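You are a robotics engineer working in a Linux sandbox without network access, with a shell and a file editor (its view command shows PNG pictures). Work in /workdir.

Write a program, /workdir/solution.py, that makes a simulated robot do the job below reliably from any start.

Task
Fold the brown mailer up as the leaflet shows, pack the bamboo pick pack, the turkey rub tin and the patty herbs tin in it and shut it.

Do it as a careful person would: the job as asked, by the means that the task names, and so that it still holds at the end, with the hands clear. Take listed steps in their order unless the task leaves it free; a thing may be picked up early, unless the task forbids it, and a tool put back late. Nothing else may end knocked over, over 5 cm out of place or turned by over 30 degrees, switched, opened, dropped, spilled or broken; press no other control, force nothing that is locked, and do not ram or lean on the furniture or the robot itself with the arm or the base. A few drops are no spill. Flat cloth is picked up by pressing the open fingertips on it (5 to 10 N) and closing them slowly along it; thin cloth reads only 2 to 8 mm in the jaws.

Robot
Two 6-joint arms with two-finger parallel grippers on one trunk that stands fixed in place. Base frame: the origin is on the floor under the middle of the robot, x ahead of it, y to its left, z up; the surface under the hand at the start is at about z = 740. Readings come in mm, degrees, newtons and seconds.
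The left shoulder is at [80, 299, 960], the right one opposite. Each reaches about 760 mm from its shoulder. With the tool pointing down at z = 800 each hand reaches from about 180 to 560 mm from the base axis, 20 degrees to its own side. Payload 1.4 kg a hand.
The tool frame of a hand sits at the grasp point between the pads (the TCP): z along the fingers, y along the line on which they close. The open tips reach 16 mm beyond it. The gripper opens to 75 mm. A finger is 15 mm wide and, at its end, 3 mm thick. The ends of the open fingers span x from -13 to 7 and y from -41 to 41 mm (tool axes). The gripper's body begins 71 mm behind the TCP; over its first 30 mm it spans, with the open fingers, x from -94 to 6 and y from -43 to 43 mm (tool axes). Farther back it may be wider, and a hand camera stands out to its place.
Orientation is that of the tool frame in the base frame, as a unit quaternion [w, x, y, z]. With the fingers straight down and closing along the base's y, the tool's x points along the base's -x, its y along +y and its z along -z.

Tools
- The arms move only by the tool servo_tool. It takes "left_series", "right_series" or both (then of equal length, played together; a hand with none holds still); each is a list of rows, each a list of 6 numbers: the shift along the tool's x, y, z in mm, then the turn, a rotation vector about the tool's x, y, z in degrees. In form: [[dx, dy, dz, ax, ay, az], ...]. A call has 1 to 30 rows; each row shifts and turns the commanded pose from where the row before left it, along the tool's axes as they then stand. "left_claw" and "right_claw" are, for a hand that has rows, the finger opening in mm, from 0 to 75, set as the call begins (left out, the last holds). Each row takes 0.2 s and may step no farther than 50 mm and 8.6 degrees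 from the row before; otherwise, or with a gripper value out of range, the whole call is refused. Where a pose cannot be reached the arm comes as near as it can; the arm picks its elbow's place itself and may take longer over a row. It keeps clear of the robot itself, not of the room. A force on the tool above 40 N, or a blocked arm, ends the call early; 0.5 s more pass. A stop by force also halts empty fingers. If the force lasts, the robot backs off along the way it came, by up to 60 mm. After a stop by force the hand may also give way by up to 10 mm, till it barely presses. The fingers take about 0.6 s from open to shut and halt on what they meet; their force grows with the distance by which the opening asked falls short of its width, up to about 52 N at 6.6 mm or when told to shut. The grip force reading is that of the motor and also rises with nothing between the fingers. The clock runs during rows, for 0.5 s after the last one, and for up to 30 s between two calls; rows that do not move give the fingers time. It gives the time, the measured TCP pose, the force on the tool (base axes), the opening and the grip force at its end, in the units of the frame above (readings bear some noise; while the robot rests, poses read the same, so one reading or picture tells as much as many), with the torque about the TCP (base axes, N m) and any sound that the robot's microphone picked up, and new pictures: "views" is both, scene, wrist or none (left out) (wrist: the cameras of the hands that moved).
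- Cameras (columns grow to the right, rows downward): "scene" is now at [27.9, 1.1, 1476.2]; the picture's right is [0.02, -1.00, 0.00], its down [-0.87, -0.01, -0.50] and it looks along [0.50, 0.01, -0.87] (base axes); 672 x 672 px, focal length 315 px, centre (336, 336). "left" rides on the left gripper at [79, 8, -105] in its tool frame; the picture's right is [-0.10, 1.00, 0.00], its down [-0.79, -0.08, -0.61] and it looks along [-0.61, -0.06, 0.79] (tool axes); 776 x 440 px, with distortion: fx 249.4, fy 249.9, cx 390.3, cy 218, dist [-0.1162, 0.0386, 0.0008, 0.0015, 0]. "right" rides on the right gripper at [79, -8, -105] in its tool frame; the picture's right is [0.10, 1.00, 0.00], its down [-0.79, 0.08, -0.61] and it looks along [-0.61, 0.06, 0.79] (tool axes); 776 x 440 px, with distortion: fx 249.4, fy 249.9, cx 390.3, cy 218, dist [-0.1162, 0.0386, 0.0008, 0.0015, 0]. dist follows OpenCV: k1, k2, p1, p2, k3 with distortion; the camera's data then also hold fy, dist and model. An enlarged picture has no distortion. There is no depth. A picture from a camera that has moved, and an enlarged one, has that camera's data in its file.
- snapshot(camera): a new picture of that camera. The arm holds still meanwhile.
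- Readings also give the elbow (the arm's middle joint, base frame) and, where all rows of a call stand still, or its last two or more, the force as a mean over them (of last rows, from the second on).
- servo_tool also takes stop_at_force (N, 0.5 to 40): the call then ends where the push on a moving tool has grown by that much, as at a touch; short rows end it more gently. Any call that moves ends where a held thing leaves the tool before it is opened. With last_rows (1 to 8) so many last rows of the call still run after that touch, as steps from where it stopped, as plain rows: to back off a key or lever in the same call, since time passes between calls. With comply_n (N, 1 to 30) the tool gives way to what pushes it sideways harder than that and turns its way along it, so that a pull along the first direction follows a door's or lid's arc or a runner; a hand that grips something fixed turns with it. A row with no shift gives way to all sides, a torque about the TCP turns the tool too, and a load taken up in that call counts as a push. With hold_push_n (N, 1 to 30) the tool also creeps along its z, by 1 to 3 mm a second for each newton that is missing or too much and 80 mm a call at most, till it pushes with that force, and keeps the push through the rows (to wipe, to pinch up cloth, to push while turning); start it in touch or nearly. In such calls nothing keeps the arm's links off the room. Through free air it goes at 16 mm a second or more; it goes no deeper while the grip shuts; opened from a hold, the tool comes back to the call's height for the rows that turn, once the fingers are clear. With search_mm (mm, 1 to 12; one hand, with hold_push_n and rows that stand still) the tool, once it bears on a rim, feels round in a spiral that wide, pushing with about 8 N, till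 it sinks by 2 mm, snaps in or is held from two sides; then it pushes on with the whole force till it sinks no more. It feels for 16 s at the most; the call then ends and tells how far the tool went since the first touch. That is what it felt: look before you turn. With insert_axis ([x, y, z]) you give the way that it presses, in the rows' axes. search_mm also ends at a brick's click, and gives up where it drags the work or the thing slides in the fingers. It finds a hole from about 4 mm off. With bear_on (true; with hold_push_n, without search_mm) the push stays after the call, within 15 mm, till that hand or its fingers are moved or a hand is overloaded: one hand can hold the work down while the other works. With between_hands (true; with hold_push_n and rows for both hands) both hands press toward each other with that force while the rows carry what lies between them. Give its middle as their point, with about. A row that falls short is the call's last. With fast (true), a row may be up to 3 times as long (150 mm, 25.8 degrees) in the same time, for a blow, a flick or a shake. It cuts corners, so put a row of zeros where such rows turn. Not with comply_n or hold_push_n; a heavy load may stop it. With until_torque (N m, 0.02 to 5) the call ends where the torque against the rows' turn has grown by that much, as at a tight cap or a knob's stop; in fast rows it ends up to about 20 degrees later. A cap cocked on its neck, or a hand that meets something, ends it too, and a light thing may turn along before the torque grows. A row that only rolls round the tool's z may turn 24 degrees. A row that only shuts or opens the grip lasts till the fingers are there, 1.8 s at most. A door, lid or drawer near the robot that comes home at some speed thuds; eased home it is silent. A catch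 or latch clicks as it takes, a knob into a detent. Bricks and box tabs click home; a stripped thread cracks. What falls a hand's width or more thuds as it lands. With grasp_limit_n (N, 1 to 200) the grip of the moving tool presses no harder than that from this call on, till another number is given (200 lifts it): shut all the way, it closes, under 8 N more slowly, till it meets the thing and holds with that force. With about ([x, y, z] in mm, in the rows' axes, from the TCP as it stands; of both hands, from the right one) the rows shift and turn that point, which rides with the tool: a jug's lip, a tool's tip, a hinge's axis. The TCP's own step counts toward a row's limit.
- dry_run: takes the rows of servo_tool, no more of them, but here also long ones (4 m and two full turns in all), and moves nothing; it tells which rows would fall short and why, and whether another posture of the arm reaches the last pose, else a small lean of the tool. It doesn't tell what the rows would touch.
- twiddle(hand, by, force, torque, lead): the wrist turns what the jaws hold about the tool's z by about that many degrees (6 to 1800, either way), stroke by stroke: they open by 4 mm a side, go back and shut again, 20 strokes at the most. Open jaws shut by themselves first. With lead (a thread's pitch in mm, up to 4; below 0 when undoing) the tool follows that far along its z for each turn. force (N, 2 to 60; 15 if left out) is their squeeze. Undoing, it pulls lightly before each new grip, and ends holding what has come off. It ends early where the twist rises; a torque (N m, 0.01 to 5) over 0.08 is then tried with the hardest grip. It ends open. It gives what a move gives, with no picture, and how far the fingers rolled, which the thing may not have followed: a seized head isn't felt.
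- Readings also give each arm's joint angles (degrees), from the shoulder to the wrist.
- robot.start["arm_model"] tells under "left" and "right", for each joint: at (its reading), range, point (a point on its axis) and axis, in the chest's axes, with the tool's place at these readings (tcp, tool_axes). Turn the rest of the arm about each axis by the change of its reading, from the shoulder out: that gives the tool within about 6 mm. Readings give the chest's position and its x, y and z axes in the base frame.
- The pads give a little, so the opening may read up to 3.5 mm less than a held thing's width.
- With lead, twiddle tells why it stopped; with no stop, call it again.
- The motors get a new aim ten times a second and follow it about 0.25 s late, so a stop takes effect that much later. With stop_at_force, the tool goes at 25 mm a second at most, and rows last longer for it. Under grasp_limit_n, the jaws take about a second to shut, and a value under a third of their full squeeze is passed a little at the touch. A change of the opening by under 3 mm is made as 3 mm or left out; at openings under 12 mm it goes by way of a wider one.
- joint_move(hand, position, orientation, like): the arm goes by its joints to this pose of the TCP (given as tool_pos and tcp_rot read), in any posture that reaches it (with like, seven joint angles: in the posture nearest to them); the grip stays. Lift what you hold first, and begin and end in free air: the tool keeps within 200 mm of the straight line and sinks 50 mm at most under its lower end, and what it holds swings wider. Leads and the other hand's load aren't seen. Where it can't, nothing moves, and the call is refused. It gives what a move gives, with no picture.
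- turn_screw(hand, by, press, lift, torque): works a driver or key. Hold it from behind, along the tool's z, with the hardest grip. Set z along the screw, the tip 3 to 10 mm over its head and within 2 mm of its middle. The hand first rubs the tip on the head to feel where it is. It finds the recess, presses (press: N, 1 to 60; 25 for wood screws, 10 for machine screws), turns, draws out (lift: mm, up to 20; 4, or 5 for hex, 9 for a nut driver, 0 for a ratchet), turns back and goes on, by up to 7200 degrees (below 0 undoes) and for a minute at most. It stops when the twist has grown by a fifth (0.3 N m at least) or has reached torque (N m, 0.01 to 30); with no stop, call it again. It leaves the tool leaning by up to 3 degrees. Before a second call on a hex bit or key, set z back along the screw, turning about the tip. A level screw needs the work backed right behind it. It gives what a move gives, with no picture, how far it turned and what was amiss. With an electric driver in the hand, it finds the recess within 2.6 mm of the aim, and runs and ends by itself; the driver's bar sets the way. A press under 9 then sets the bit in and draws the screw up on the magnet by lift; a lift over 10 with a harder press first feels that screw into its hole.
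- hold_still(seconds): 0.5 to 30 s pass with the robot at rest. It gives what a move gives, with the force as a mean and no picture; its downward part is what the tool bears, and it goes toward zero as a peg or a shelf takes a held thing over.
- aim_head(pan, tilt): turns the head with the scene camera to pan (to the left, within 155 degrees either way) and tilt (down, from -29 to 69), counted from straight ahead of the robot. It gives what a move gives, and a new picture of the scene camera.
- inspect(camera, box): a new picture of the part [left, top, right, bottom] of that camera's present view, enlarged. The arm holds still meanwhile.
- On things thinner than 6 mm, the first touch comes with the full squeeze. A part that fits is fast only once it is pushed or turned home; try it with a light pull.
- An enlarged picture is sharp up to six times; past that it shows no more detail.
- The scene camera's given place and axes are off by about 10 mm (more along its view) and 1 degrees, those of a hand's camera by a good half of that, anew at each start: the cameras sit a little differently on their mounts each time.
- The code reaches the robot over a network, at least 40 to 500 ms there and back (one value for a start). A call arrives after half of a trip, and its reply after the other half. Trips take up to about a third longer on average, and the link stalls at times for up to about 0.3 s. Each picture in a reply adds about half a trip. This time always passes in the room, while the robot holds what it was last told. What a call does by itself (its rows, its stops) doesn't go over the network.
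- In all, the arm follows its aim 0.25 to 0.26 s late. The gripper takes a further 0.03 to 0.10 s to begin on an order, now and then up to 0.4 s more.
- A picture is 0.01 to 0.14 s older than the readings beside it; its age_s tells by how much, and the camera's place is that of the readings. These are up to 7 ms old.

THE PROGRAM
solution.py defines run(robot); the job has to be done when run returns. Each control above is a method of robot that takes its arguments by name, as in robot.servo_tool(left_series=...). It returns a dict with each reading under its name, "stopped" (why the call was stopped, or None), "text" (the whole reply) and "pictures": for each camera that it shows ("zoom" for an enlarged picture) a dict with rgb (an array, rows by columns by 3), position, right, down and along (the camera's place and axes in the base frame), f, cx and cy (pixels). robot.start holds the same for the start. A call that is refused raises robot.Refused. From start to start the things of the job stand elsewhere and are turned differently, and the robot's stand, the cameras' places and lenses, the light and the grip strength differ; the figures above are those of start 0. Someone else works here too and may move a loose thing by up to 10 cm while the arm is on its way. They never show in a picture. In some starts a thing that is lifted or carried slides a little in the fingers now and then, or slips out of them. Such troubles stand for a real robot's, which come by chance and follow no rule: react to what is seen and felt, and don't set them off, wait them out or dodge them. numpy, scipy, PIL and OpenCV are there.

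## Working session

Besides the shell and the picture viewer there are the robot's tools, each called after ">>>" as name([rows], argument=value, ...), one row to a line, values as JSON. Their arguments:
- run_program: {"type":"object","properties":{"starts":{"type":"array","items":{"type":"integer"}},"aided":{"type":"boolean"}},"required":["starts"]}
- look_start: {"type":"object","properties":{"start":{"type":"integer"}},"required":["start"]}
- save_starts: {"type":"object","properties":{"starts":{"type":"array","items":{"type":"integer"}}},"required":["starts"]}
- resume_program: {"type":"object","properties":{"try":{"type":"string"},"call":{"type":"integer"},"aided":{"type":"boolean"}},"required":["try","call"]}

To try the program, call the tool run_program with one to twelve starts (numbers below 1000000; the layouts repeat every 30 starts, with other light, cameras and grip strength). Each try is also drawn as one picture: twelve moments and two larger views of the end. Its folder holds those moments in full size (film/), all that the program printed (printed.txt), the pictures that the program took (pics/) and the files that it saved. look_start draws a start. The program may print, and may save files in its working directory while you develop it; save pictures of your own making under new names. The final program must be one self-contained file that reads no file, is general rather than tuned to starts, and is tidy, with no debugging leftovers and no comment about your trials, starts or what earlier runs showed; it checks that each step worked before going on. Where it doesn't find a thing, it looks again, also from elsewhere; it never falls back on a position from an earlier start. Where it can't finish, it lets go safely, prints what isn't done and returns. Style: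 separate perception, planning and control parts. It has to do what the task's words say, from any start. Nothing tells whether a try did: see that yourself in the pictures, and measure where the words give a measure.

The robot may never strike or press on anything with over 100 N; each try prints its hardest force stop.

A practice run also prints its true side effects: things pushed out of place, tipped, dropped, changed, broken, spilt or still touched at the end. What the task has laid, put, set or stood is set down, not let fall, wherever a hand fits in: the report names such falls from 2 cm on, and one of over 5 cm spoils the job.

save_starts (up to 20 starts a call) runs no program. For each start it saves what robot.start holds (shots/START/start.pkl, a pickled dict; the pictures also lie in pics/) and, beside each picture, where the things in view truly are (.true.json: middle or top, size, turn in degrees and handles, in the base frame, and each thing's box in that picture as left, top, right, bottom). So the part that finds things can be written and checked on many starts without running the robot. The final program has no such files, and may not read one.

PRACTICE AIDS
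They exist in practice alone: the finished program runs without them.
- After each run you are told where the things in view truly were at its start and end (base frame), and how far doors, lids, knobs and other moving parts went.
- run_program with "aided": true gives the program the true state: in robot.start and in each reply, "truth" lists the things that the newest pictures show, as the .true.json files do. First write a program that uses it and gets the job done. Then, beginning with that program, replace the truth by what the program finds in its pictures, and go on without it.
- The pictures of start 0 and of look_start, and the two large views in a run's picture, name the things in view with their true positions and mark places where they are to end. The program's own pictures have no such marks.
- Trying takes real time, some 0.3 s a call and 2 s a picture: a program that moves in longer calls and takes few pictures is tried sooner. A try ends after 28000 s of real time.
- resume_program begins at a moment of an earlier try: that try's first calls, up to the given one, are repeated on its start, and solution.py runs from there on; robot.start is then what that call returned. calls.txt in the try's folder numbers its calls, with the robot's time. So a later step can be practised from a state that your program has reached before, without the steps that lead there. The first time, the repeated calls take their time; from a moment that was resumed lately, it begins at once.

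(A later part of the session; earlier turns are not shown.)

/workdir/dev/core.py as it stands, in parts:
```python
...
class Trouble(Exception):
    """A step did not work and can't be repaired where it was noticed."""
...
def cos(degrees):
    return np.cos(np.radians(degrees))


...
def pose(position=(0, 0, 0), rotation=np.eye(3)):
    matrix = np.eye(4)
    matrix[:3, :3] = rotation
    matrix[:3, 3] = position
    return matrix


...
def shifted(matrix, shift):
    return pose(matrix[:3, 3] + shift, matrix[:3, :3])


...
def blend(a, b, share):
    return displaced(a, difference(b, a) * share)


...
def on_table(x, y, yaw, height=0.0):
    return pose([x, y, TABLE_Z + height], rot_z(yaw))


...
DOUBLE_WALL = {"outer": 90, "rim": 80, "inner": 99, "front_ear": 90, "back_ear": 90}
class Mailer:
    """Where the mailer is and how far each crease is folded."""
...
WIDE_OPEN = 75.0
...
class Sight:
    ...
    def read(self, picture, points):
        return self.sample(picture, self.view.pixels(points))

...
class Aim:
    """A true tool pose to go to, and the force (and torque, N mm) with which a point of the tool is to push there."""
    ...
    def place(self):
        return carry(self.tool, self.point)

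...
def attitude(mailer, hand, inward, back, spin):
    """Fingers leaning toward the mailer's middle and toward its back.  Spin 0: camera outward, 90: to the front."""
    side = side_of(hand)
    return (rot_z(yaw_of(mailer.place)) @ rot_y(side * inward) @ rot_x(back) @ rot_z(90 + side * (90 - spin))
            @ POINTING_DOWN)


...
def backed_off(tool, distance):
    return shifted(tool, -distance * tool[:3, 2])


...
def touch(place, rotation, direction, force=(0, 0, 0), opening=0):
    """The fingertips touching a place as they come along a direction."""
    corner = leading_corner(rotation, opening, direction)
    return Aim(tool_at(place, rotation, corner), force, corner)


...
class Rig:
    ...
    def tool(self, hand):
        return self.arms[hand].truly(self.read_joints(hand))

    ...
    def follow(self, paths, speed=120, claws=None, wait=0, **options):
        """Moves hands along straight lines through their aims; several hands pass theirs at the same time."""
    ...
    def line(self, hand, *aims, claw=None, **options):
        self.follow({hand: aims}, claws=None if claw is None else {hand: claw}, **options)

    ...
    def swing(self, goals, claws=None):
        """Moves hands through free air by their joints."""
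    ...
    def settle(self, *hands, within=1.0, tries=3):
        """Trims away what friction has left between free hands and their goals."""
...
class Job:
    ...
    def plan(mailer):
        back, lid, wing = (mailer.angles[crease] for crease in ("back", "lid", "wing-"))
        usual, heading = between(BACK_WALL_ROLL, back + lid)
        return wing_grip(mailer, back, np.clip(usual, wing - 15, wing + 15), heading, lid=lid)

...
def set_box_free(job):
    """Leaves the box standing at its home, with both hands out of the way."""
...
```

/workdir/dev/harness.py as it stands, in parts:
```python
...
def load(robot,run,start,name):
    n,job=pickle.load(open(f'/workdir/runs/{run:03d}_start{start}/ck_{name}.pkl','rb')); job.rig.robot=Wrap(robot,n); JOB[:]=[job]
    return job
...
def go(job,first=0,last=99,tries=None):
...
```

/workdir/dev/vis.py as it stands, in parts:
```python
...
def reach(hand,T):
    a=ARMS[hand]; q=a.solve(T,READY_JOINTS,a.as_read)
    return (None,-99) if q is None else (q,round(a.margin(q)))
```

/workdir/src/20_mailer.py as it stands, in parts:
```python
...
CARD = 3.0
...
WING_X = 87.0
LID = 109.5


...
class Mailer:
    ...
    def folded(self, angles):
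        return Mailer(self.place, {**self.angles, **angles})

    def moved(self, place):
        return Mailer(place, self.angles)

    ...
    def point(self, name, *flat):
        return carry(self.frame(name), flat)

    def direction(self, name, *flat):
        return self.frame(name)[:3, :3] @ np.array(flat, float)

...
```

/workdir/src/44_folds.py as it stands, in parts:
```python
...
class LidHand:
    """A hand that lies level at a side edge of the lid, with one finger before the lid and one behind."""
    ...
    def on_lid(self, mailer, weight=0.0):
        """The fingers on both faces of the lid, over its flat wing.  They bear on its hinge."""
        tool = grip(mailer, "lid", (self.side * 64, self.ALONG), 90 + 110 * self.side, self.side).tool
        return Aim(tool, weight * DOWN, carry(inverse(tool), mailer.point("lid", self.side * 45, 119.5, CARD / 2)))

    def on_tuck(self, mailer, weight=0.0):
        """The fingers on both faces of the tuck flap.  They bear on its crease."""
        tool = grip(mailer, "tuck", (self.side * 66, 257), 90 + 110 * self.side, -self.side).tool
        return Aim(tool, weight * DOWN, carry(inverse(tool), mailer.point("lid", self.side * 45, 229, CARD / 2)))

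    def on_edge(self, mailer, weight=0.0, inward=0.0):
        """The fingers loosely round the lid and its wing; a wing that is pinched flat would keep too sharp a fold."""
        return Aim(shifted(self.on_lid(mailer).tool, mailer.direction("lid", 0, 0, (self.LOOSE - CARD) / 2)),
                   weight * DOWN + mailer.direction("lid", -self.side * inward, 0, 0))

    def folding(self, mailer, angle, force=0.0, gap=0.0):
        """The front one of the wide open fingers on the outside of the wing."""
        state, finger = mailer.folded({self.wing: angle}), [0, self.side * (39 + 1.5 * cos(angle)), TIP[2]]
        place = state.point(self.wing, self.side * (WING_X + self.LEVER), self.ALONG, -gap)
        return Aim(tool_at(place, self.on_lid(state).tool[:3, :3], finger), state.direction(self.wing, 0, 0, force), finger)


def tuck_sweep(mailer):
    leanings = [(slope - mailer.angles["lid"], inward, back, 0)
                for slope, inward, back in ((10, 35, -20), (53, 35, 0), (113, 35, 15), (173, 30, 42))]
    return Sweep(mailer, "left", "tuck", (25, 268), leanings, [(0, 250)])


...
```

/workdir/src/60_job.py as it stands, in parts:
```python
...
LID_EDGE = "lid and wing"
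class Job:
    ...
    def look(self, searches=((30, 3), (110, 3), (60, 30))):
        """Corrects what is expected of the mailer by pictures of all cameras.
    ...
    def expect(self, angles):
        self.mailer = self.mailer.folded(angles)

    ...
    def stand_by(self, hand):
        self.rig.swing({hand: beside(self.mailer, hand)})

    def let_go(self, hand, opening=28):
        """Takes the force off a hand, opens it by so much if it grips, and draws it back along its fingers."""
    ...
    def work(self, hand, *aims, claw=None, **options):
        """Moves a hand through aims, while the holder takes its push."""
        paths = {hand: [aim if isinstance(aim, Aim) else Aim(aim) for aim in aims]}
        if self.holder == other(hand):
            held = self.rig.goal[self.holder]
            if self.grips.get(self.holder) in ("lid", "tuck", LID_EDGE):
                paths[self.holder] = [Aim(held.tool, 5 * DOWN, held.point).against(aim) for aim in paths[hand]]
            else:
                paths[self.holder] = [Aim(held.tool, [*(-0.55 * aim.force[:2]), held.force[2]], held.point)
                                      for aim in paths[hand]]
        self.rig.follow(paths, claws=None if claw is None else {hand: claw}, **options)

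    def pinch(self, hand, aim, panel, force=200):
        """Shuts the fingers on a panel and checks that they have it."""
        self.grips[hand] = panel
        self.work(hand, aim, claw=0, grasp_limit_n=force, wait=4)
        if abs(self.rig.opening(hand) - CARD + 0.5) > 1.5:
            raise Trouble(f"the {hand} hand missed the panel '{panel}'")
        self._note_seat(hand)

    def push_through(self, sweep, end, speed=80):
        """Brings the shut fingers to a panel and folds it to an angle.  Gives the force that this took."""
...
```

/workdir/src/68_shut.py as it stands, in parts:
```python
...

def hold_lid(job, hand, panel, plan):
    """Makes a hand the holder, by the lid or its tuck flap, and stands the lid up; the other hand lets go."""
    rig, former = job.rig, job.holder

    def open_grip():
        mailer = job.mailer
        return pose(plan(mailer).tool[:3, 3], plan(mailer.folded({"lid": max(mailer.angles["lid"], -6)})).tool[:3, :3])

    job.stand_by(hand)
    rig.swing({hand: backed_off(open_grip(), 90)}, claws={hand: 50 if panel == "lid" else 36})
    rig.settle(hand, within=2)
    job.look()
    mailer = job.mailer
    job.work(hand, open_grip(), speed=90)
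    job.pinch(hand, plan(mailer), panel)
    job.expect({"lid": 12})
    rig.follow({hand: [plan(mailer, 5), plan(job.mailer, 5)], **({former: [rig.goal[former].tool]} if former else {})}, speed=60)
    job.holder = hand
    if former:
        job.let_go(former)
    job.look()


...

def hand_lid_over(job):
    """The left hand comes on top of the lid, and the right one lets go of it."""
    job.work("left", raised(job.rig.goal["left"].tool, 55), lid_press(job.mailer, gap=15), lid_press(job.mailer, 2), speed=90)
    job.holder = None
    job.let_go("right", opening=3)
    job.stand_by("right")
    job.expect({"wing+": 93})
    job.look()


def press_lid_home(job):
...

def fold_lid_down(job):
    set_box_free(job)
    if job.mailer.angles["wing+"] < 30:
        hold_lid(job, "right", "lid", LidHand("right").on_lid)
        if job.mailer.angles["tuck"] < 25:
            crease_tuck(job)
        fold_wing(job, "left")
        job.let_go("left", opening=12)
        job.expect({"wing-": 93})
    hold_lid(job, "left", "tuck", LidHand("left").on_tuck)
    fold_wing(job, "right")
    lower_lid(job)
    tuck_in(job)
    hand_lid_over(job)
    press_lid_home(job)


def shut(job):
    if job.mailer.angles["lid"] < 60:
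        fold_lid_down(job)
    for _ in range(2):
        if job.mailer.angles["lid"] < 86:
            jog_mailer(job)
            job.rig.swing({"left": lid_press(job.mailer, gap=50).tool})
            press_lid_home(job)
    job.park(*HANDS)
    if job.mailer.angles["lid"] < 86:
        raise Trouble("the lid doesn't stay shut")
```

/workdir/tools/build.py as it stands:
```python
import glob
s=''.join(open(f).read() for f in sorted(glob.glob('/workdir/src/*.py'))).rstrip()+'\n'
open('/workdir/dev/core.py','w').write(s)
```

```bash
cd /workdir
python3 - <<'E'
import re
p='src/44_folds.py'; s=open(p).read()
a=s.index('    def on_edge('); b=s.index('    def folding(')
s=s[:a]+'''    def on_edge(self, mailer, weight=0.0, inward=0.0):
        """The fingers loosely round the lid and its wing; a wing that is pinched flat would keep too sharp a fold."""
        return Aim(shifted(self.on_lid(mailer).tool, mailer.direction("lid", 0, 0, (self.LOOSE - CARD) / 2)),
                   mailer.direction("lid", -self.side * inward, -weight, 0))

    def steadying(self, mailer, tool, push, torque):
        """The loose fingers make up what the other hand's push lacks of a torque (N mm) that shuts the lid."""
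        given = np.cross(push.place() - mailer.point("lid", 0, HINGE, CARD / 2), push.force) @ mailer.direction("lid", 1, 0, 0)
        return Aim(tool, mailer.direction("lid", 0, -2 * cos(mailer.angles["lid"]), max((torque - given) / (self.ALONG - HINGE), -2.5)))

'''+s[b:]
s=s.replace('mailer.point("lid", self.side * 45, 119.5, CARD / 2)','mailer.point("lid", self.side * 45, HINGE, CARD / 2)').replace('self.side * 45, 229, CARD / 2','self.side * 45, HINGE + LID, CARD / 2')
s=s.replace('((10, 35, -20), (53, 35, 0), (113, 35, 15), (173, 30, 42))','((53, 35, 0), (113, 35, 15), (173, 30, 42))').replace('"tuck", (25, 268), leanings, [(0, 250)])','"tuck", (-40, 268), leanings, [(0, 250)], 1.0)')
open(p,'w').write(s)
p='src/20_mailer.py'; s=open(p).read()
s=s.replace('LID = 109.5\n','HINGE = 119.5\nLID = 109.5\n'); open(p,'w').write(s)
p='src/60_job.py'; s=open(p).read()
s=s.replace('''            if self.grips.get(self.holder) in ("lid", "tuck", LID_EDGE):
''','''            if self.grips.get(self.holder) == LID_EDGE:
                paths[self.holder] = [LidHand(self.holder).steadying(self.mailer, held.tool, aim, 2 * self.mailer.angles["lid"])
                                      for aim in paths[hand]]
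            elif self.grips.get(self.holder) in ("lid", "tuck"):
''')
open(p,'w').write(s)
p='src/68_shut.py'; s=open(p).read()
a=s.index('def hold_lid'); b=s.index('def hand_lid_over')
s=s[:a]+'''UPRIGHT = 12


def hold_lid(job, hand, panel, plan, angle):
    """Makes a hand the holder, by the lid or its tuck flap, and brings the lid to an angle; the other hand lets go."""
    rig, former = job.rig, job.holder

    def open_grip():
        mailer = job.mailer
        return pose(plan(mailer).tool[:3, 3], plan(mailer.folded({"lid": max(mailer.angles["lid"], -6)})).tool[:3, :3])

    job.stand_by(hand)
    rig.swing({hand: backed_off(open_grip(), 90)}, claws={hand: 50 if panel == "lid" else 36})
    rig.settle(hand, within=2)
    job.look()
    job.work(hand, open_grip(), speed=90)
    job.pinch(hand, plan(job.mailer), panel)
    job.work(hand, plan(job.mailer, 5))
    job.holder = hand
    if former:
        job.let_go(former)
    turn_lid(job, plan, angle)


def turn_lid(job, plan, angle):
    states = [job.mailer.folded({"lid": between}) for between in np.linspace(job.mailer.angles["lid"], angle, 4)[1:]]
    job.rig.line(job.holder, *[plan(state, 5) for state in states], speed=60)
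    job.mailer = states[-1]
    job.look()


def crease_tuck(job):
    """Folds the tuck flap once while the lid is held firmly, so that it gives more easily later."""
    sweep, end, rest = tuck_sweep(job.mailer), 112, 50
    job.stand_by("left")
    force = job.push_through(sweep, end, speed=70)
    clear = sweep.aim(rest, gap=15)
    job.work("left", sweep.aim(95, 0.4 * force), sweep.aim(75, 0.2 * force), sweep.aim(rest), clear, backed_off(clear.tool, 30))
    job.expect({"tuck": rest})
    job.stand_by("left")


def fold_wing(job, hand):
    """Rolls a wing toward the lid with one finger, and closes the fingers loosely on both."""
    rig, fingers, mailer = job.rig, LidHand(hand), job.mailer
    start = mailer.angles[fingers.wing]
    ready = fingers.folding(mailer, start, gap=22)
    rig.swing({hand: backed_off(ready.tool, 40)}, claws={hand: WIDE_OPEN})
    job.work(hand, ready, fingers.folding(mailer, start, gap=6), speed=90)
    job.work(hand, *[fingers.folding(mailer, angle, 3.3 * min((angle - start) / 15, 1))
                     for angle in np.linspace(start, 130, 11)[1:]], speed=80)
    job.work(hand, fingers.on_edge(mailer, inward=2), claw=45, speed=40, wait=1)
    job.grips[hand] = LID_EDGE
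    job.work(hand, fingers.on_edge(mailer, inward=2), claw=fingers.LOOSE, wait=3)
    job.work(hand, fingers.on_edge(mailer))
    job.expect({fingers.wing: 162})
    job.look()
    if job.mailer.angles[fingers.wing] < 145:
        raise Trouble(f"the {hand} wing has slipped from the finger")


def make_way_for_wrist(job):
    """Both hands slide the mailer to where the right wrist can lower the lid, and the left one lets go."""
    rig, mailer = job.rig, job.mailer
    states = [mailer.moved(blend(mailer.place, on_table(485, 0, -87), share)) for share in np.linspace(0, 1, 4)[1:]]
    rig.follow({"left": [LidHand("left").on_tuck(state, 1.5) for state in states],
                "right": [LidHand("right").on_edge(state, 1) for state in states]}, speed=60)
    job.mailer, job.holder = states[-1], "right"
    job.let_go("left")
    job.stand_by("left")
    job.look()


def tuck_in(job):
    """The left hand folds the tuck flap under the lid, and both lower it behind the front wall."""
    rig, mailer, fingers = job.rig, job.mailer, LidHand("right")
    force = job.push_through(tuck_sweep(mailer), 116, speed=70)
    states = [mailer.folded({"lid": angle}) for angle in np.linspace(mailer.angles["lid"], 66, 7)[1:]]
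    pushes = [tuck_sweep(state).aim(116, 0.7 * force) for state in states]
    rig.follow({"left": pushes, "right": [fingers.steadying(state, fingers.on_edge(state).tool, push, min(7 * state.angles["lid"], 270))
                                          for state, push in zip(states, pushes)]}, speed=50)
    job.mailer = states[-1].folded({"tuck": 102})
    job.work("left", tuck_sweep(job.mailer).aim(108, 1), tuck_sweep(job.mailer).aim(100, gap=15), speed=70)
    job.look()


'''+s[b:]
a=s.index('def fold_lid_down'); b=s.index('def shut')
s=s[:a]+'''def fold_lid_down(job):
    set_box_free(job)
    on_lid = LidHand("right").on_lid
    if job.mailer.angles["wing+"] < 30:
        hold_lid(job, "right", "lid", on_lid, 38)
        crease_tuck(job)
        turn_lid(job, on_lid, UPRIGHT)
        fold_wing(job, "left")
        job.let_go("left", opening=12)
        job.expect({"wing-": 95})
    hold_lid(job, "left", "tuck", LidHand("left").on_tuck, UPRIGHT)
    fold_wing(job, "right")
    make_way_for_wrist(job)
    tuck_in(job)
    hand_lid_over(job)
    press_lid_home(job)


'''+s[b:]
s=s.replace('{"lid": between}) for between in','{"lid": stop}) for stop in')
open(p,'w').write(s)
E
grep -n "119.5\|LID\b" src/*.py | grep -v "^src/20" | head; python3 tools/build.py; CHECK=1 CL=6 python3 tools/mock.py 13 1 12 2>&1 | grep -E "fold_lid_down|shut|calls|Error|hold_lid|crease_tuck|fold_wing|tuck_in|make_way|turn_lid|hand_lid|press_lid" | cut -c1-220
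```

```text
src/44_folds.py:189:        return Aim(tool, weight * DOWN, carry(inverse(tool), mailer.point("lid", self.side * 45, HINGE + LID, CARD / 2)))
231 shut:2564>fold_lid_down:2548>hold_lid:2441 r:wing+=5rail
232 shut:2564>fold_lid_down:2548>hold_lid:2442>pinch:1920 r:wing+=-2f-
233 shut:2564>fold_lid_down:2548>hold_lid:2443 r:wing+=-0f+
234 shut:2564>fold_lid_down:2548>hold_lid:2447>turn_lid:2452 r:wing+=-0f-
237 t:2564>fold_lid_down:2549>crease_tuck:2461>push_through:1930 r:wing+=-0f-
238 t:2564>fold_lid_down:2549>crease_tuck:2461>push_through:1932 r:wing+=-0f- r:tuck=6f+
239 shut:2564>fold_lid_down:2549>crease_tuck:2463 r:wing+=-0f-
241 shut:2564>fold_lid_down:2550>turn_lid:2452 r:wing+=-0f+
243 shut:2564>fold_lid_down:2551>fold_wing:2474 r:wing+=-0f- l:wing-=3f-
244 shut:2564>fold_lid_down:2551>fold_wing:2475 l:wing-=0f- r:wing+=-0f-
245 shut:2564>fold_lid_down:2551>fold_wing:2477 l:wing-=6rail r:wing+=-0f-
246 shut:2564>fold_lid_down:2551>fold_wing:2479 l:lid=0f+ l:wing-=0f+ r:wing+=-0f-
247 shut:2564>fold_lid_down:2551>fold_wing:2480 l:lid=0f+ l:wing-=0f+ r:wing+=-0f-
248 shut:2564>fold_lid_down:2552>let_go:1858 l:lid=0f+ l:wing-=0f+ r:wing+=-0f-
249 shut:2564>fold_lid_down:2552>let_go:1860 l:wing-=6rail r:wing+=-0f-
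250 shut:2564>fold_lid_down:2552>let_go:1863 l:wing-=6rail r:wing+=-0f-
253 shut:2564>fold_lid_down:2554>hold_lid:2441 r:wing+=-0f-
254 shut:2564>fold_lid_down:2554>hold_lid:2442>pinch:1920 r:wing+=-0f-
255 shut:2564>fold_lid_down:2554>hold_lid:2443 r:wing+=-0f-
256 shut:2564>fold_lid_down:2554>hold_lid:2446>let_go:1858 r:wing+=-0f-
257 shut:2564>fold_lid_down:2554>hold_lid:2446>let_go:1860 r:wing+=5rail
258 shut:2564>fold_lid_down:2554>hold_lid:2446>let_go:1863 r:wing+=5rail
261 shut:2564>fold_lid_down:2555>fold_wing:2474 r:wing+=0f+
262 shut:2564>fold_lid_down:2555>fold_wing:2475 r:wing+=-2f+
263 shut:2564>fold_lid_down:2555>fold_wing:2477 r:wing+=5rail
264 shut:2564>fold_lid_down:2555>fold_wing:2479 r:lid=0f- r:wing+=0f-
265 shut:2564>fold_lid_down:2555>fold_wing:2480 r:lid=0f- r:wing+=0f-
266 shut:2564>fold_lid_down:2556>make_way_for_wrist:2491 r:lid=0f- r:wing+=0f-
267 :2564>fold_lid_down:2556>make_way_for_wrist:2494>let_go:1858 r:lid=0f- r:wing+=0f-
268 :2564>fold_lid_down:2556>make_way_for_wrist:2494>let_go:1860 r:lid=0f- r:wing+=0f-
269 :2564>fold_lid_down:2556>make_way_for_wrist:2494>let_go:1863 r:lid=0f- r:wing+=0f-
FAILED 12 shut the lid
13 545 s 277 calls i[ 455. -416.] i[510. 432.] B[380.   0.]-90 cal14 Trying to shut the lid: the left hand can't reach [ 511.   -6. 1007.]
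```

```bash
cd /workdir && cat > /tmp/scan3.py <<'E'
import sys; sys.path.insert(0,'/workdir/dev')
from vis import *
BOX={'back':90,'front':90,**{k+s:v for k,v in DOUBLE_WALL.items() for s in '+-'}}
def test(x,lid,tuck,lean,spot,off=0,gap=0):
    m=Mailer(on_table(x,0,-87),dict(BOX,lid=lid,tuck=tuck)); n=m.direction('tuck',0,0,1)
    T=backed_off(touch(m.point('tuck',*spot,-gap),attitude(m,'left',*lean),n).tool,off)
    q,mg=reach('left',T); c=clear(T,0,m,'left',25,tipz=-3); c=min([v[0] for k,v in c.items() if '@' not in k] or [25])
    return mg,c
for x,lid,tuck in ((485,12,45),(485,20,45),(485,28,45),(435,38,0),(435,45,0)):
    print('x',x,'lid',lid,'tuck',tuck)
    for inward in (35,45,55):
        o=''
        for back in (0,8,15,25):
            r=[test(x,lid,tuck,(inward,back,0),(40,268),off,gap) for off,gap in ((0,0),(20,16),(50,16))]
            o+=f' b{back}:{r[0][0]:3d},{r[1][0]:3d},{r[2][0]:3d}/{r[0][1]:4.1f}'
        print('  in',inward,o)
for x in (455,470,485):
  for yaw in (-82,-85,-88):
    print(x,yaw,[reach('right',backed_off(LidHand('right').on_edge(Mailer(on_table(x,0,yaw),dict(BOX,lid=66))).tool,b))[1] for b in (0,75)])
E
python3 /tmp/scan3.py
```

```text
x 485 lid 12 tuck 45
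  in 35  b0: 16,-99,-99/10.7 b8: 36, 27, 23/ 8.9 b15: 47, 41, 37/ 7.0 b25: 61, 55, 53/ 4.3
  in 45  b0: 37, 28, 22/ 9.0 b8: 52, 45, 41/ 7.1 b15: 62, 56, 53/ 5.4 b25: 75, 70, 67/ 2.7
  in 55  b0: 43, 42, 40/ 6.8 b8: 50, 49, 47/ 5.1 b15: 57, 56, 54/ 3.5 b25: 68, 67, 66/ 0.8
x 485 lid 20 tuck 45
  in 35  b0: 27, 16,  8/12.2 b8: 41, 34, 30/10.6 b15: 52, 45, 42/ 9.0 b25: 64, 59, 56/ 6.5
  in 45  b0: 43, 35, 30/10.3 b8: 56, 50, 46/ 8.8 b15: 66, 60, 57/ 7.3 b25: 76, 73, 70/ 4.9
  in 55  b0: 44, 42, 41/ 8.0 b8: 51, 50, 48/ 6.6 b15: 58, 57, 55/ 5.2 b25: 68, 68, 65/ 3.0
x 485 lid 28 tuck 45
  in 35  b0: 33, 25, 20/13.4 b8: 46, 40, 35/12.2 b15: 56, 50, 46/10.8 b25: 68, 63, 59/ 8.7
  in 45  b0: 49, 41, 36/11.4 b8: 60, 55, 51/10.2 b15: 67, 65, 61/ 9.0 b25: 73, 74, 71/ 7.0
  in 55  b0: 44, 43, 41/ 9.0 b8: 52, 50, 49/ 7.9 b15: 59, 58, 56/ 6.7 b25: 63, 63, 60/ 5.0
x 435 lid 38 tuck 0
  in 35  b0: 41, 33, 28/ 6.3 b8: 51, 45, 40/ 3.9 b15: 59, 54, 49/ 1.4 b25: 70, 65, 61/-1.4
  in 45  b0: 55, 48, 43/ 5.1 b8: 62, 59, 55/ 2.5 b15: 70, 68, 64/ 0.1 b25: 63, 65, 63/-1.4
  in 55  b0: 47, 45, 43/ 3.4 b8: 55, 53, 51/ 0.8 b15: 60, 61, 59/-1.4 b25: 54, 55, 52/-1.2
x 435 lid 45 tuck 0
  in 35  b0: 45, 38, 33/ 8.1 b8: 55, 49, 44/ 5.8 b15: 63, 57, 53/ 3.7 b25: 69, 67, 63/ 0.7
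  in 45  b0: 55, 52, 47/ 6.6 b8: 63, 62, 58/ 4.4 b15: 66, 69, 67/ 2.2 b25: 59, 61, 59/-1.1
  in 55  b0: 47, 45, 44/ 4.8 b8: 56, 54, 52/ 2.5 b15: 56, 58, 56/ 0.4 b25: 50, 51, 47/-1.4
455 -82 [18, 11]
455 -85 [12, 14]
455 -88 [7, 15]
470 -82 [21, 11]
470 -85 [15, 14]
470 -88 [10, 17]
485 -82 [21, 11]
485 -85 [18, 14]
485 -88 [13, 17]
```

```bash
cd /workdir && python3 - <<'E'
p='src/44_folds.py'; s=open(p).read()
s=s.replace('((53, 35, 0), (113, 35, 15), (173, 30, 42))','((40, 40, 0), (60, 42, 3), (113, 35, 15), (173, 30, 42))')
open(p,'w').write(s)
p='src/68_shut.py'; s=open(p).read()
s=s.replace('on_lid, 38)','on_lid, 42)').replace('on_table(485, 0, -87)','on_table(472, 0, -85)')
open(p,'w').write(s)
E
python3 tools/build.py; CHECK=1 CL=6 python3 tools/mock.py 13 1 12 2>&1 | grep -E "fold_lid_down|shut|calls|Error|hold_lid|crease_tuck|fold_wing|tuck_in|make_way|turn_lid|hand_lid|press_lid" | sed 's/r:wing+=-0f.//; s/r:lid=0f- r:wing+=0f-//; s/.*fold_lid_down:[0-9]*>//' | cut -c1-220 | grep "=\|calls"
cat > solution.py <<'E'
import sys; sys.path.insert(0,'/workdir/dev')
from harness import *
@quiet
def run(robot):
    job=load(robot,67,43,12)
    go(job,12,tries=1)
E
```

```text
hold_lid:2441 r:wing+=5rail
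hold_lid:2442>pinch:1920 r:wing+=-2f-
crease_tuck:2461>push_through:1932  r:tuck=6f+
fold_wing:2474  l:wing-=3f-
fold_wing:2475 l:wing-=0f- 
fold_wing:2477 l:wing-=6rail 
fold_wing:2479 l:lid=0f+ l:wing-=0f+ 
fold_wing:2480 l:lid=0f+ l:wing-=0f+ 
let_go:1858 l:lid=0f+ l:wing-=0f+ 
let_go:1860 l:wing-=6rail 
let_go:1863 l:wing-=6rail 
hold_lid:2446>let_go:1860 r:wing+=5rail
hold_lid:2446>let_go:1863 r:wing+=5rail
fold_wing:2474 r:wing+=0f+
fold_wing:2475 r:wing+=-2f+
fold_wing:2477 r:wing+=5rail
tuck_in:2502>push_through:1932  r:tuck=3f+
tuck_in:2505 r:lid=0f- r:tuck=3f+ r:wing+=0f- r:rim+=5f+
tuck_in:2508 r:lid=0f- r:tuck=5f+ r:rim+=5f+ r:wing+=0f-
hand_lid_over:2514 r:lid=0f- r:tuck=6f+ r:rim+=5f+ r:wing+=0f-
hand_lid_over:2516>let_go:1858 r:lid=0f- r:tuck=6f+ r:rim+=5f+ r:wing+=0f-
hand_lid_over:2516>let_go:1860 r:lid=1f- r:tuck=6f+ r:outer+=5f+ r:rim+=4f+ r:inner+=5f+ r:wing+=1f-
hand_lid_over:2516>let_go:1863 r:lid=1f- r:tuck=6f+ r:outer+=5f+ r:rim+=4f+ r:inner+=5f+ r:wing+=1f-
13 564 s 284 calls i[ 455. -416.] i[510. 432.] B[380.   0.]-90 cal14
```

>>> resume_program(try="067_start43", call=429, aided=true)

```text
start 43: the program ran to its end; ended at 745 s after 72 calls; force stops 0; side effects: none; picture: runs/070_start43/film.png
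truly, at the start (base frame, mm): brown mailer middle [385.0, 28.0, 741.0], turned -110.0 degrees; bamboo pick pack middle [477.0, -376.0, 749.0], turned -66.0 degrees; brown mailer inside top [389.0, 27.0, 743.0], turned -110.0 degrees; turkey rub tin middle [453.0, 363.0, 750.0], turned 59.0 degrees; patty herbs tin middle [554.0, 234.0, 750.0], turned 90.0 degrees; brown mailer left front ear middle [344.0, 170.0, 741.0], turned to -0.0 degrees (shut 90.0, open 0.0); brown mailer left wall top middle [440.0, 183.0, 741.0], turned to 0.0 degrees (shut 90.0, open 0.0); brown mailer left outer wall middle [429.0, 151.0, 741.0], turned to -0.0 degrees (shut 90.0, open 0.0); brown mailer left inner wall middle [452.0, 216.0, 741.0], turned to 0.0 degrees (shut 90.0, open 0.0); brown mailer right wall top middle [330.0, -127.0, 741.0], turned to 0.0 degrees (shut 90.0, open 0.0); brown mailer right inner wall middle [319.0, -160.0, 741.0], turned to 0.0 degrees (shut 90.0, open 0.0); brown mailer right outer wall middle [342.0, -94.0, 741.0], turned to -0.0 degrees (shut 90.0, open 0.0); brown mailer right front ear middle [263.0, -56.0, 741.0], turned to -0.0 degrees (shut 90.0, open 0.0); brown mailer front wall middle [302.0, 57.0, 741.0], turned to 0.0 degrees (shut 90.0, open 0.0); brown mailer right back ear middle [427.0, -114.0, 741.0], turned to 0.0 degrees (shut 90.0, open 0.0); brown mailer left back ear middle [507.0, 112.0, 741.0], turned to 0.0 degrees (shut 90.0, open 0.0)
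truly, at the end (base frame, mm): brown mailer middle [448.0, -3.0, 741.0], turned -90.0 degrees; bamboo pick pack middle [478.0, -6.0, 752.0], turned 90.0 degrees; brown mailer inside top [452.0, -3.0, 743.0], turned -90.0 degrees; turkey rub tin middle [429.0, -41.0, 753.0], turned 47.0 degrees; patty herbs tin middle [431.0, 32.0, 753.0], turned 98.0 degrees; brown mailer right lid wing middle [479.0, -114.0, 855.0], turned to 8.9 degrees (shut 90.0, open 0.0); brown mailer right wall top middle [447.0, -99.0, 804.0], turned to 92.9 degrees (shut 90.0, open 0.0); brown mailer right outer wall middle [447.0, -102.0, 773.0], turned to 89.6 degrees (shut 90.0, open 0.0); brown mailer left lid wing middle [462.0, 83.0, 848.0], turned to 92.0 degrees (shut 90.0, open 0.0); brown mailer left wall top middle [448.0, 92.0, 805.0], turned to 82.4 degrees (shut 90.0, open 0.0); brown mailer right inner wall middle [447.0, -95.0, 773.0], turned to 86.4 degrees (shut 90.0, open 0.0); brown mailer left outer wall middle [448.0, 95.0, 773.0], turned to 89.6 degrees (shut 90.0, open 0.0); brown mailer left inner wall middle [448.0, 88.0, 774.0], turned to 96.9 degrees (shut 90.0, open 0.0); brown mailer tuck flap middle [447.0, -3.0, 929.0], turned to 15.9 degrees (shut 90.0, open 0.0)
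truly, parts that move: brown mailer left front ear turns from 90 (shut) to 0 (open) degrees: -0 at the start, -0 to 167.7 on the way, 89.5 at the end; brown mailer left wall top turns from 90 (shut) to 0 (open) degrees: 0 at the start, 0 to 98.2 on the way, 82.4 at the end; brown mailer left outer wall turns from 90 (shut) to 0 (open) degrees: -0 at the start, -0 to 90.4 on the way, 89.6 at the end; brown mailer left inner wall turns from 90 (shut) to 0 (open) degrees: 0 at the start, 0 to 107.9 on the way, 96.9 at the end; brown mailer right wall top turns from 90 (shut) to 0 (open) degrees: 0 at the start, 0 to 94.9 on the way, 92.9 at the end; brown mailer right inner wall turns from 90 (shut) to 0 (open) degrees: 0 at the start, 0 to 109.6 on the way, 86.4 at the end; brown mailer right outer wall turns from 90 (shut) to 0 (open) degrees: -0 at the start, -0 to 90.4 on the way, 89.6 at the end; brown mailer right front ear turns from 90 (shut) to 0 (open) degrees: -0 at the start, -0 to 162.4 on the way, 89.5 at the end
FAILED 12 shut the lid
```

```bash
cd /workdir && sed 's/PAT.*//' runs/070_start43/log.txt | cut -c1-230
```

```text
=== 12 shut the lid call 429
430 set_box_free>park:1848  l<1,-0,-0|-0,-0,0|62.2> r<3,-1,2|-0,-0,-1|0.0> [433,-9,-90] BAM(3,35,12) TUR(38,-12,13) 
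433 LOOK fold_lid_down>set_box_free:2308 [427.6 -14.7] -91.0  F91 B89 L-12 | off 0 a0.92  t=645 real=1228
434 hold_lid>stand_by:1851  r<2,-3,0|-0,0,-1|0.0> [433,-9,-90] BAM(3,35,12) TUR(38,-12,13) 
435 fold_lid_down>hold_lid:2438  r<2,0,2|-1,1,-1|50.2> [433,-9,-90] BAM(3,35,12) TUR(38,-12,13) 
436 hold_lid>settle:1747  r<0,-2,-2|-1,1,-0|50.2> 
437 hold_lid>settle:1747  r<0,-1,-1|-1,0,-0|50.2> 
440 LOOK fold_lid_down>hold_lid:2440 [427.4 -14.8] -90.8  F90 B88 L-11 | off 0 a0.87  t=653 real=1237
441 fold_lid_down>hold_lid:2441  r<1,-2,4|-2,1,-1|50.2> [433,-8,-90] BAM(3,35,12) TUR(38,-12,13) 
442 hold_lid>pinch:1920  r<-0,-0,4|-1,-0,-1|2.1> [436,-8,-90] BAM(2,35,12) TUR(37,-13,13) 
443 fold_lid_down>hold_lid:2443  r<0,0,1|-1,-0,-5|2.1> [436,-8,-90] BAM(2,35,12) TUR(37,-13,13) 
444 hold_lid>turn_lid:2452  r<0,-6,0|-3,3,-6|2.1> [436,-7,-90] BAM(3,35,12) TUR(38,-13,13) 
447 LOOK hold_lid>turn_lid:2454 [429.8 -13.3] -90.8  F90 B92 L38 | off 3 a0.70  t=661 real=1261
448 crease_tuck>stand_by:1851  l<1,-2,-2|-0,-0,1|62.2> [436,-7,-90] BAM(3,35,12) TUR(38,-13,13) 
449 crease_tuck>push_through:1929  l<-1,1,2|1,0,-1|0.0> 
450 crease_tuck>push_through:1930  l<-1,-1,-3|-0,0,1|0.0> r<0,-6,0|-3,2,-6|2.1> 
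451 crease_tuck>push_through:1932  l<-2,29,24|0,2,-5|0.0> r<-7,-17,1|-2,-3,-3|2.2> [425,-5,-88] BAM(1,33,12) TUR(38,-14,13) 
452 fold_lid_down>crease_tuck:2463  l<2,1,-0|-1,-0,1|0.0> r<-6,-15,0|-3,4,-7|2.1> [423,-1,-88] BAM(2,33,13) TUR(38,-15,14) 
453 crease_tuck>stand_by:1851  l<0,3,-1|-0,-0,1|0.0> [423,-1,-88] BAM(2,33,13) TUR(38,-14,14) 
454 fold_lid_down>turn_lid:2452  r<-5,-8,3|-0,1,-5|2.1> [425,0,-89] BAM(3,33,13) TUR(39,-15,15) 
457 LOOK fold_lid_down>turn_lid:2454 [419.2  -6.3] -89.2  F91 B89 L9 T43 | off 15 a0.72 ERR r+-4 L-6 T+31 t=679 real=1318
458 fold_lid_down>fold_wing:2473  l<0,1,0|-0,-0,0|75.0> [425,-1,-89] BAM(2,33,13) TUR(38,-15,14) 
459 fold_lid_down>fold_wing:2474  l<1,0,-1|-0,0,-0|75.0> r<-4,-8,2|-0,1,-5|2.1> [425,-1,-89] BAM(2,33,12) TUR(38,-15,14) 
460 fold_lid_down>fold_wing:2475  l<2,5,4|2,1,0|75.0> r<-7,-10,3|-3,-1,-6|2.1> [428,-1,-89] BAM(3,32,12) TUR(38,-16,13) 
461 fold_lid_down>fold_wing:2477  l<5,-5,-0|0,0,0|45.0> r<-4,-7,3|-2,1,-6|2.1> [428,-2,-89] BAM(2,33,13) TUR(37,-16,14) 
462 fold_lid_down>fold_wing:2479  l<5,-6,-2|0,1,1|15.4> r<-5,-8,3|-2,1,-6|2.1> [427,-2,-89] BAM(2,33,12) TUR(38,-15,13) 
463 fold_lid_down>fold_wing:2480  l<2,-3,-2|-1,0,0|15.3> r<-3,-7,2|-1,1,-6|2.1> [427,-2,-89] BAM(2,33,12) TUR(38,-15,13) 
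466 LOOK fold_lid_down>fold_wing:2482 [420.7  -7.4] -89.7  F91 B90 L8 T43 w-156 | off 3 a0.80 ERR L-6 r+-4 t=692 real=1364
467 fold_lid_down>let_go:1858  l<1,-1,-0|-0,0,0|15.3> r<-3,-7,2|-1,1,-6|2.1> [427,-2,-89] BAM(2,33,12) TUR(38,-15,13) 
468 fold_lid_down>let_go:1860  l<1,-2,-1|-0,0,0|27.4> r<-3,-7,2|-1,1,-6|2.1> [428,-2,-89] BAM(2,33,12) TUR(38,-16,13) 
469 fold_lid_down>let_go:1863  l<-1,-1,-1|1,1,-0|27.3> r<-3,-7,2|-1,1,-6|2.1> [428,-2,-89] BAM(2,33,12) TUR(38,-15,13) 
470 hold_lid>stand_by:1851  l<2,0,1|-0,-0,-0|27.3> [428,-2,-89] BAM(2,33,12) TUR(38,-15,13) 
471 fold_lid_down>hold_lid:2438  l<0,1,-1|0,1,1|36.3> [428,-2,-89] BAM(2,33,12) TUR(38,-15,13) 
474 LOOK fold_lid_down>hold_lid:2440 [421.6  -7.6] -89.7  F91 B90 L8 T43 w-95 | off 1 a0.77 ERR r+-5 L-6 T+31 t=704 real=1404
475 fold_lid_down>hold_lid:2441  l<-0,-1,1|0,0,-0|36.3> r<-3,-6,2|-1,1,-6|2.1> [428,-2,-89] BAM(2,33,12) TUR(38,-15,13) 
476 hold_lid>pinch:1920  l<0,-4,-6|0,1,1|2.1> r<-1,-3,2|-1,1,-6|2.1> [432,-3,-90] BAM(1,33,12) TUR(37,-14,13) 
477 fold_lid_down>hold_lid:2443  l<1,-4,-8|-0,0,-3|2.1> r<-3,-3,5|-1,-0,0|2.1> [432,-3,-90] BAM(2,34,12) TUR(38,-14,14) 
478 hold_lid>let_go:1858  r<1,1,-1|-1,-0,0|2.1> l<-0,-4,-8|0,0,-3|1.9> [433,-4,-90] BAM(1,34,12) TUR(37,-14,14) 
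479 hold_lid>let_go:1860  r<0,1,-1|-1,-0,0|30.1> l<-1,-7,-15|1,1,-2|2.1> [450,-3,-90] BAM(1,32,12) TUR(38,-17,13) 
480 hold_lid>let_go:1863  r<1,-1,-0|-1,1,-0|30.1> l<-1,-7,-15|1,1,-2|2.1> [450,-3,-90] BAM(1,32,12) TUR(38,-17,13) 
481 hold_lid>turn_lid:2452  l<-1,-7,-18|1,1,-2|2.1> [450,-3,-90] BAM(1,32,12) TUR(37,-17,13) 
484 LOOK hold_lid>turn_lid:2454 [443.9  -7.8] -90.4  F91 B91 L29 T38 w-92 | off 24 a0.73 ERR T+18 r+-5 t=716 real=1444
485 fold_lid_down>fold_wing:2473  r<1,-0,1|-1,1,-0|74.5> 
486 fold_lid_down>fold_wing:2474  r<1,-2,-2|-1,1,0|74.5> l<-1,-8,-18|0,1,-2|2.1> 
487 fold_lid_down>fold_wing:2475  r<0,22,22|-3,-0,-2|74.4> l<2,-22,-24|3,1,-2|2.1> [446,-3,-92] BAM(2,31,12) TUR(38,-18,13) 
488 fold_lid_down>fold_wing:2477  r<-2,19,24|-1,-2,-3|45.0> l<2,-20,-24|3,4,-1|2.1> [447,-4,-92] BAM(2,31,12) TUR(38,-18,13) 
489 fold_lid_down>fold_wing:2479  r<-4,8,14|-1,-1,-2|15.8> l<2,-19,-24|3,3,-0|1.9> [447,-4,-92] BAM(2,31,12) TUR(38,-18,13) 
490 fold_lid_down>fold_wing:2480  r<-1,9,13|-0,-1,-2|15.8> l<-0,-17,-24|2,3,-1|1.9> [446,-4,-92] BAM(2,31,12) TUR(38,-17,13) 
493 LOOK fold_lid_down>fold_wing:2482 [440.4  -9.7] -92.5  F91 B94 L30 T33 w+14 w-91 | off 8 a0.81 ERR r+-13 L-5 T+20 i++12 t=727 real=1481
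Trying to shut the lid: the right wing has slipped from the finger
494 let_go_of_all>let_go:1858  r<2,3,3|-2,0,-1|15.9> l<1,-16,-23|1,3,-1|1.9> [447,-4,-92] BAM(2,30,12) TUR(38,-18,13) 
495 let_go_of_all>let_go:1860  r<2,10,11|-1,-1,-2|43.6> l<1,-17,-24|1,3,-1|2.1> [447,-5,-92] BAM(2,31,12) TUR(38,-18,13) 
496 let_go_of_all>let_go:1863  r<2,-0,1|-2,1,-1|43.9> l<1,-15,-23|1,3,-2|1.9> [447,-5,-92] BAM(2,31,12) TUR(38,-18,13) 
497 let_go_of_all>park:1848  r<1,-1,1|-0,-0,-1|43.9> [448,-5,-92] BAM(2,30,12) TUR(38,-18,13) 
498 let_go_of_all>let_go:1858  l<0,1,2|-0,-0,-1|1.9> [448,-5,-91] BAM(2,31,12) TUR(37,-18,13) 
499 let_go_of_all>let_go:1860  l<0,1,2|-0,0,-0|30.1> [447,-4,-91] BAM(2,31,12) TUR(38,-17,13) 
500 let_go_of_all>let_go:1863  l<0,0,-0|0,1,1|30.0> [448,-3,-90] BAM(3,30,12) TUR(38,-19,13) 
501 let_go_of_all>park:1848  l<1,-1,2|-0,-0,-1|30.0> [448,-3,-90] BAM(3,30,12) TUR(38,-19,13) 
FAILED 12 shut the lid
```

```bash
cd /workdir && for s in 43 45 38; do grep -A0 -E "tuck_in|push_through.*" runs/067_start$s/log.txt | tail -6 | sed 's/PAT.*//; s/BAM.*//' | cut -c1-200; done; ls runs/070_start43/pics | tail -40 | tr '\n' ' '; grep -n "wing\|lid " runs/070_start43/printed.txt | head -3
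```

```text
477 tuck_in>push_through:1909  l<0,-0,1|0,-0,-0|0.0> [481,2,-82] 
478 tuck_in>push_through:1910  l<1,1,-1|-0,-0,0|0.0> r<1,-10,-5|-3,3,-6|5.8> [481,2,-82] 
479 tuck_in>push_through:1912  l<-0,6,8|1,7,-1|0.0> r<-5,-13,-6|-2,-5,-3|5.7> [485,4,-86] 
480 fold_lid_down>tuck_in:2466  l<3,4,8|1,8,-0|0.0> r<-5,-12,-9|-1,-6,-3|5.5> [484,0,-89] 
481 fold_lid_down>tuck_in:2469  l<0,1,-1|-0,-1,1|0.0> r<0,-5,-5|-1,2,-4|5.5> [484,0,-90] 
484 LOOK fold_lid_down>tuck_in:2470 [478.2  -6.1] -90.3  F89 B92 L65 T107 w+174 w-108 | off 18 a0.74 ERR w-+6 t=710 real=1276
499 tuck_in>push_through:1909  l<-1,-0,-0|-0,-0,-0|0.0> [480,1,-83] 
500 tuck_in>push_through:1910  l<0,1,1|0,0,-0|0.0> r<-1,-9,-7|-1,2,-5|5.6> [480,1,-83] 
501 tuck_in>push_through:1912  l<-1,7,8|1,7,-1|0.0> r<-7,-12,-8|0,-7,-3|5.6> [485,2,-86] 
502 fold_lid_down>tuck_in:2466  l<1,6,9|0,7,0|0.0> r<-3,-8,-10|-0,-7,-4|5.6> [485,-1,-90] 
503 fold_lid_down>tuck_in:2469  l<-0,1,1|0,-0,-0|0.0> r<1,-3,-7|0,1,-4|5.6> [485,-2,-90] 
506 LOOK fold_lid_down>tuck_in:2470 [476.8  -2.3] -90.6  F89 B92 L66 T106 w+175 w-104 | off 19 a0.80  t=759 real=1326
442 tuck_in>push_through:1909  l<0,1,1|0,0,-0|0.0> [475,3,-83] 
443 tuck_in>push_through:1910  l<-1,2,1|0,0,-1|0.0> r<-4,-7,-4|0,0,-5|6.0> [475,3,-83] 
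444 tuck_in>push_through:1912  l<0,6,9|0,7,-1|0.0> r<-9,-11,-5|1,-8,-3|5.8> [480,4,-86] 
445 fold_lid_down>tuck_in:2466  l<2,7,9|-0,6,0|0.0> r<-7,-7,-7|1,-9,-3|5.8> [482,2,-88] 
446 fold_lid_down>tuck_in:2469  l<-2,4,2|-1,-1,1|0.0> r<-2,-1,-5|2,-2,-3|5.8> [483,1,-89] 
449 LOOK fold_lid_down>tuck_in:2470 [484.1  -1.8] -89.7  F89 B92 L66 T103 w+176 w-103 | off 20 a0.80 ERR w++4 t=692 real=1283
487_right.json 487_right.png 488_zoom.json 488_zoom.png 493_left.json 493_left.png 494_right.json 494_right.png 495_zoom.json 495_zoom.png 504_left.json 504_left.png 505_right.json 505_right.png 506_zoom.json 506_zoom.png 513_left.json 513_left.png 514_right.json 514_right.png 515_zoom.json 515_zoom.png 521_left.json 521_left.png 522_right.json 522_right.png 524_zoom.json 524_zoom.png 532_left.json 532_left.png 533_right.json 533_right.png 534_zoom.json 534_zoom.png 541_left.json 541_left.png 542_right.json 542_right.png 543_zoom.json 543_zoom.png 
```

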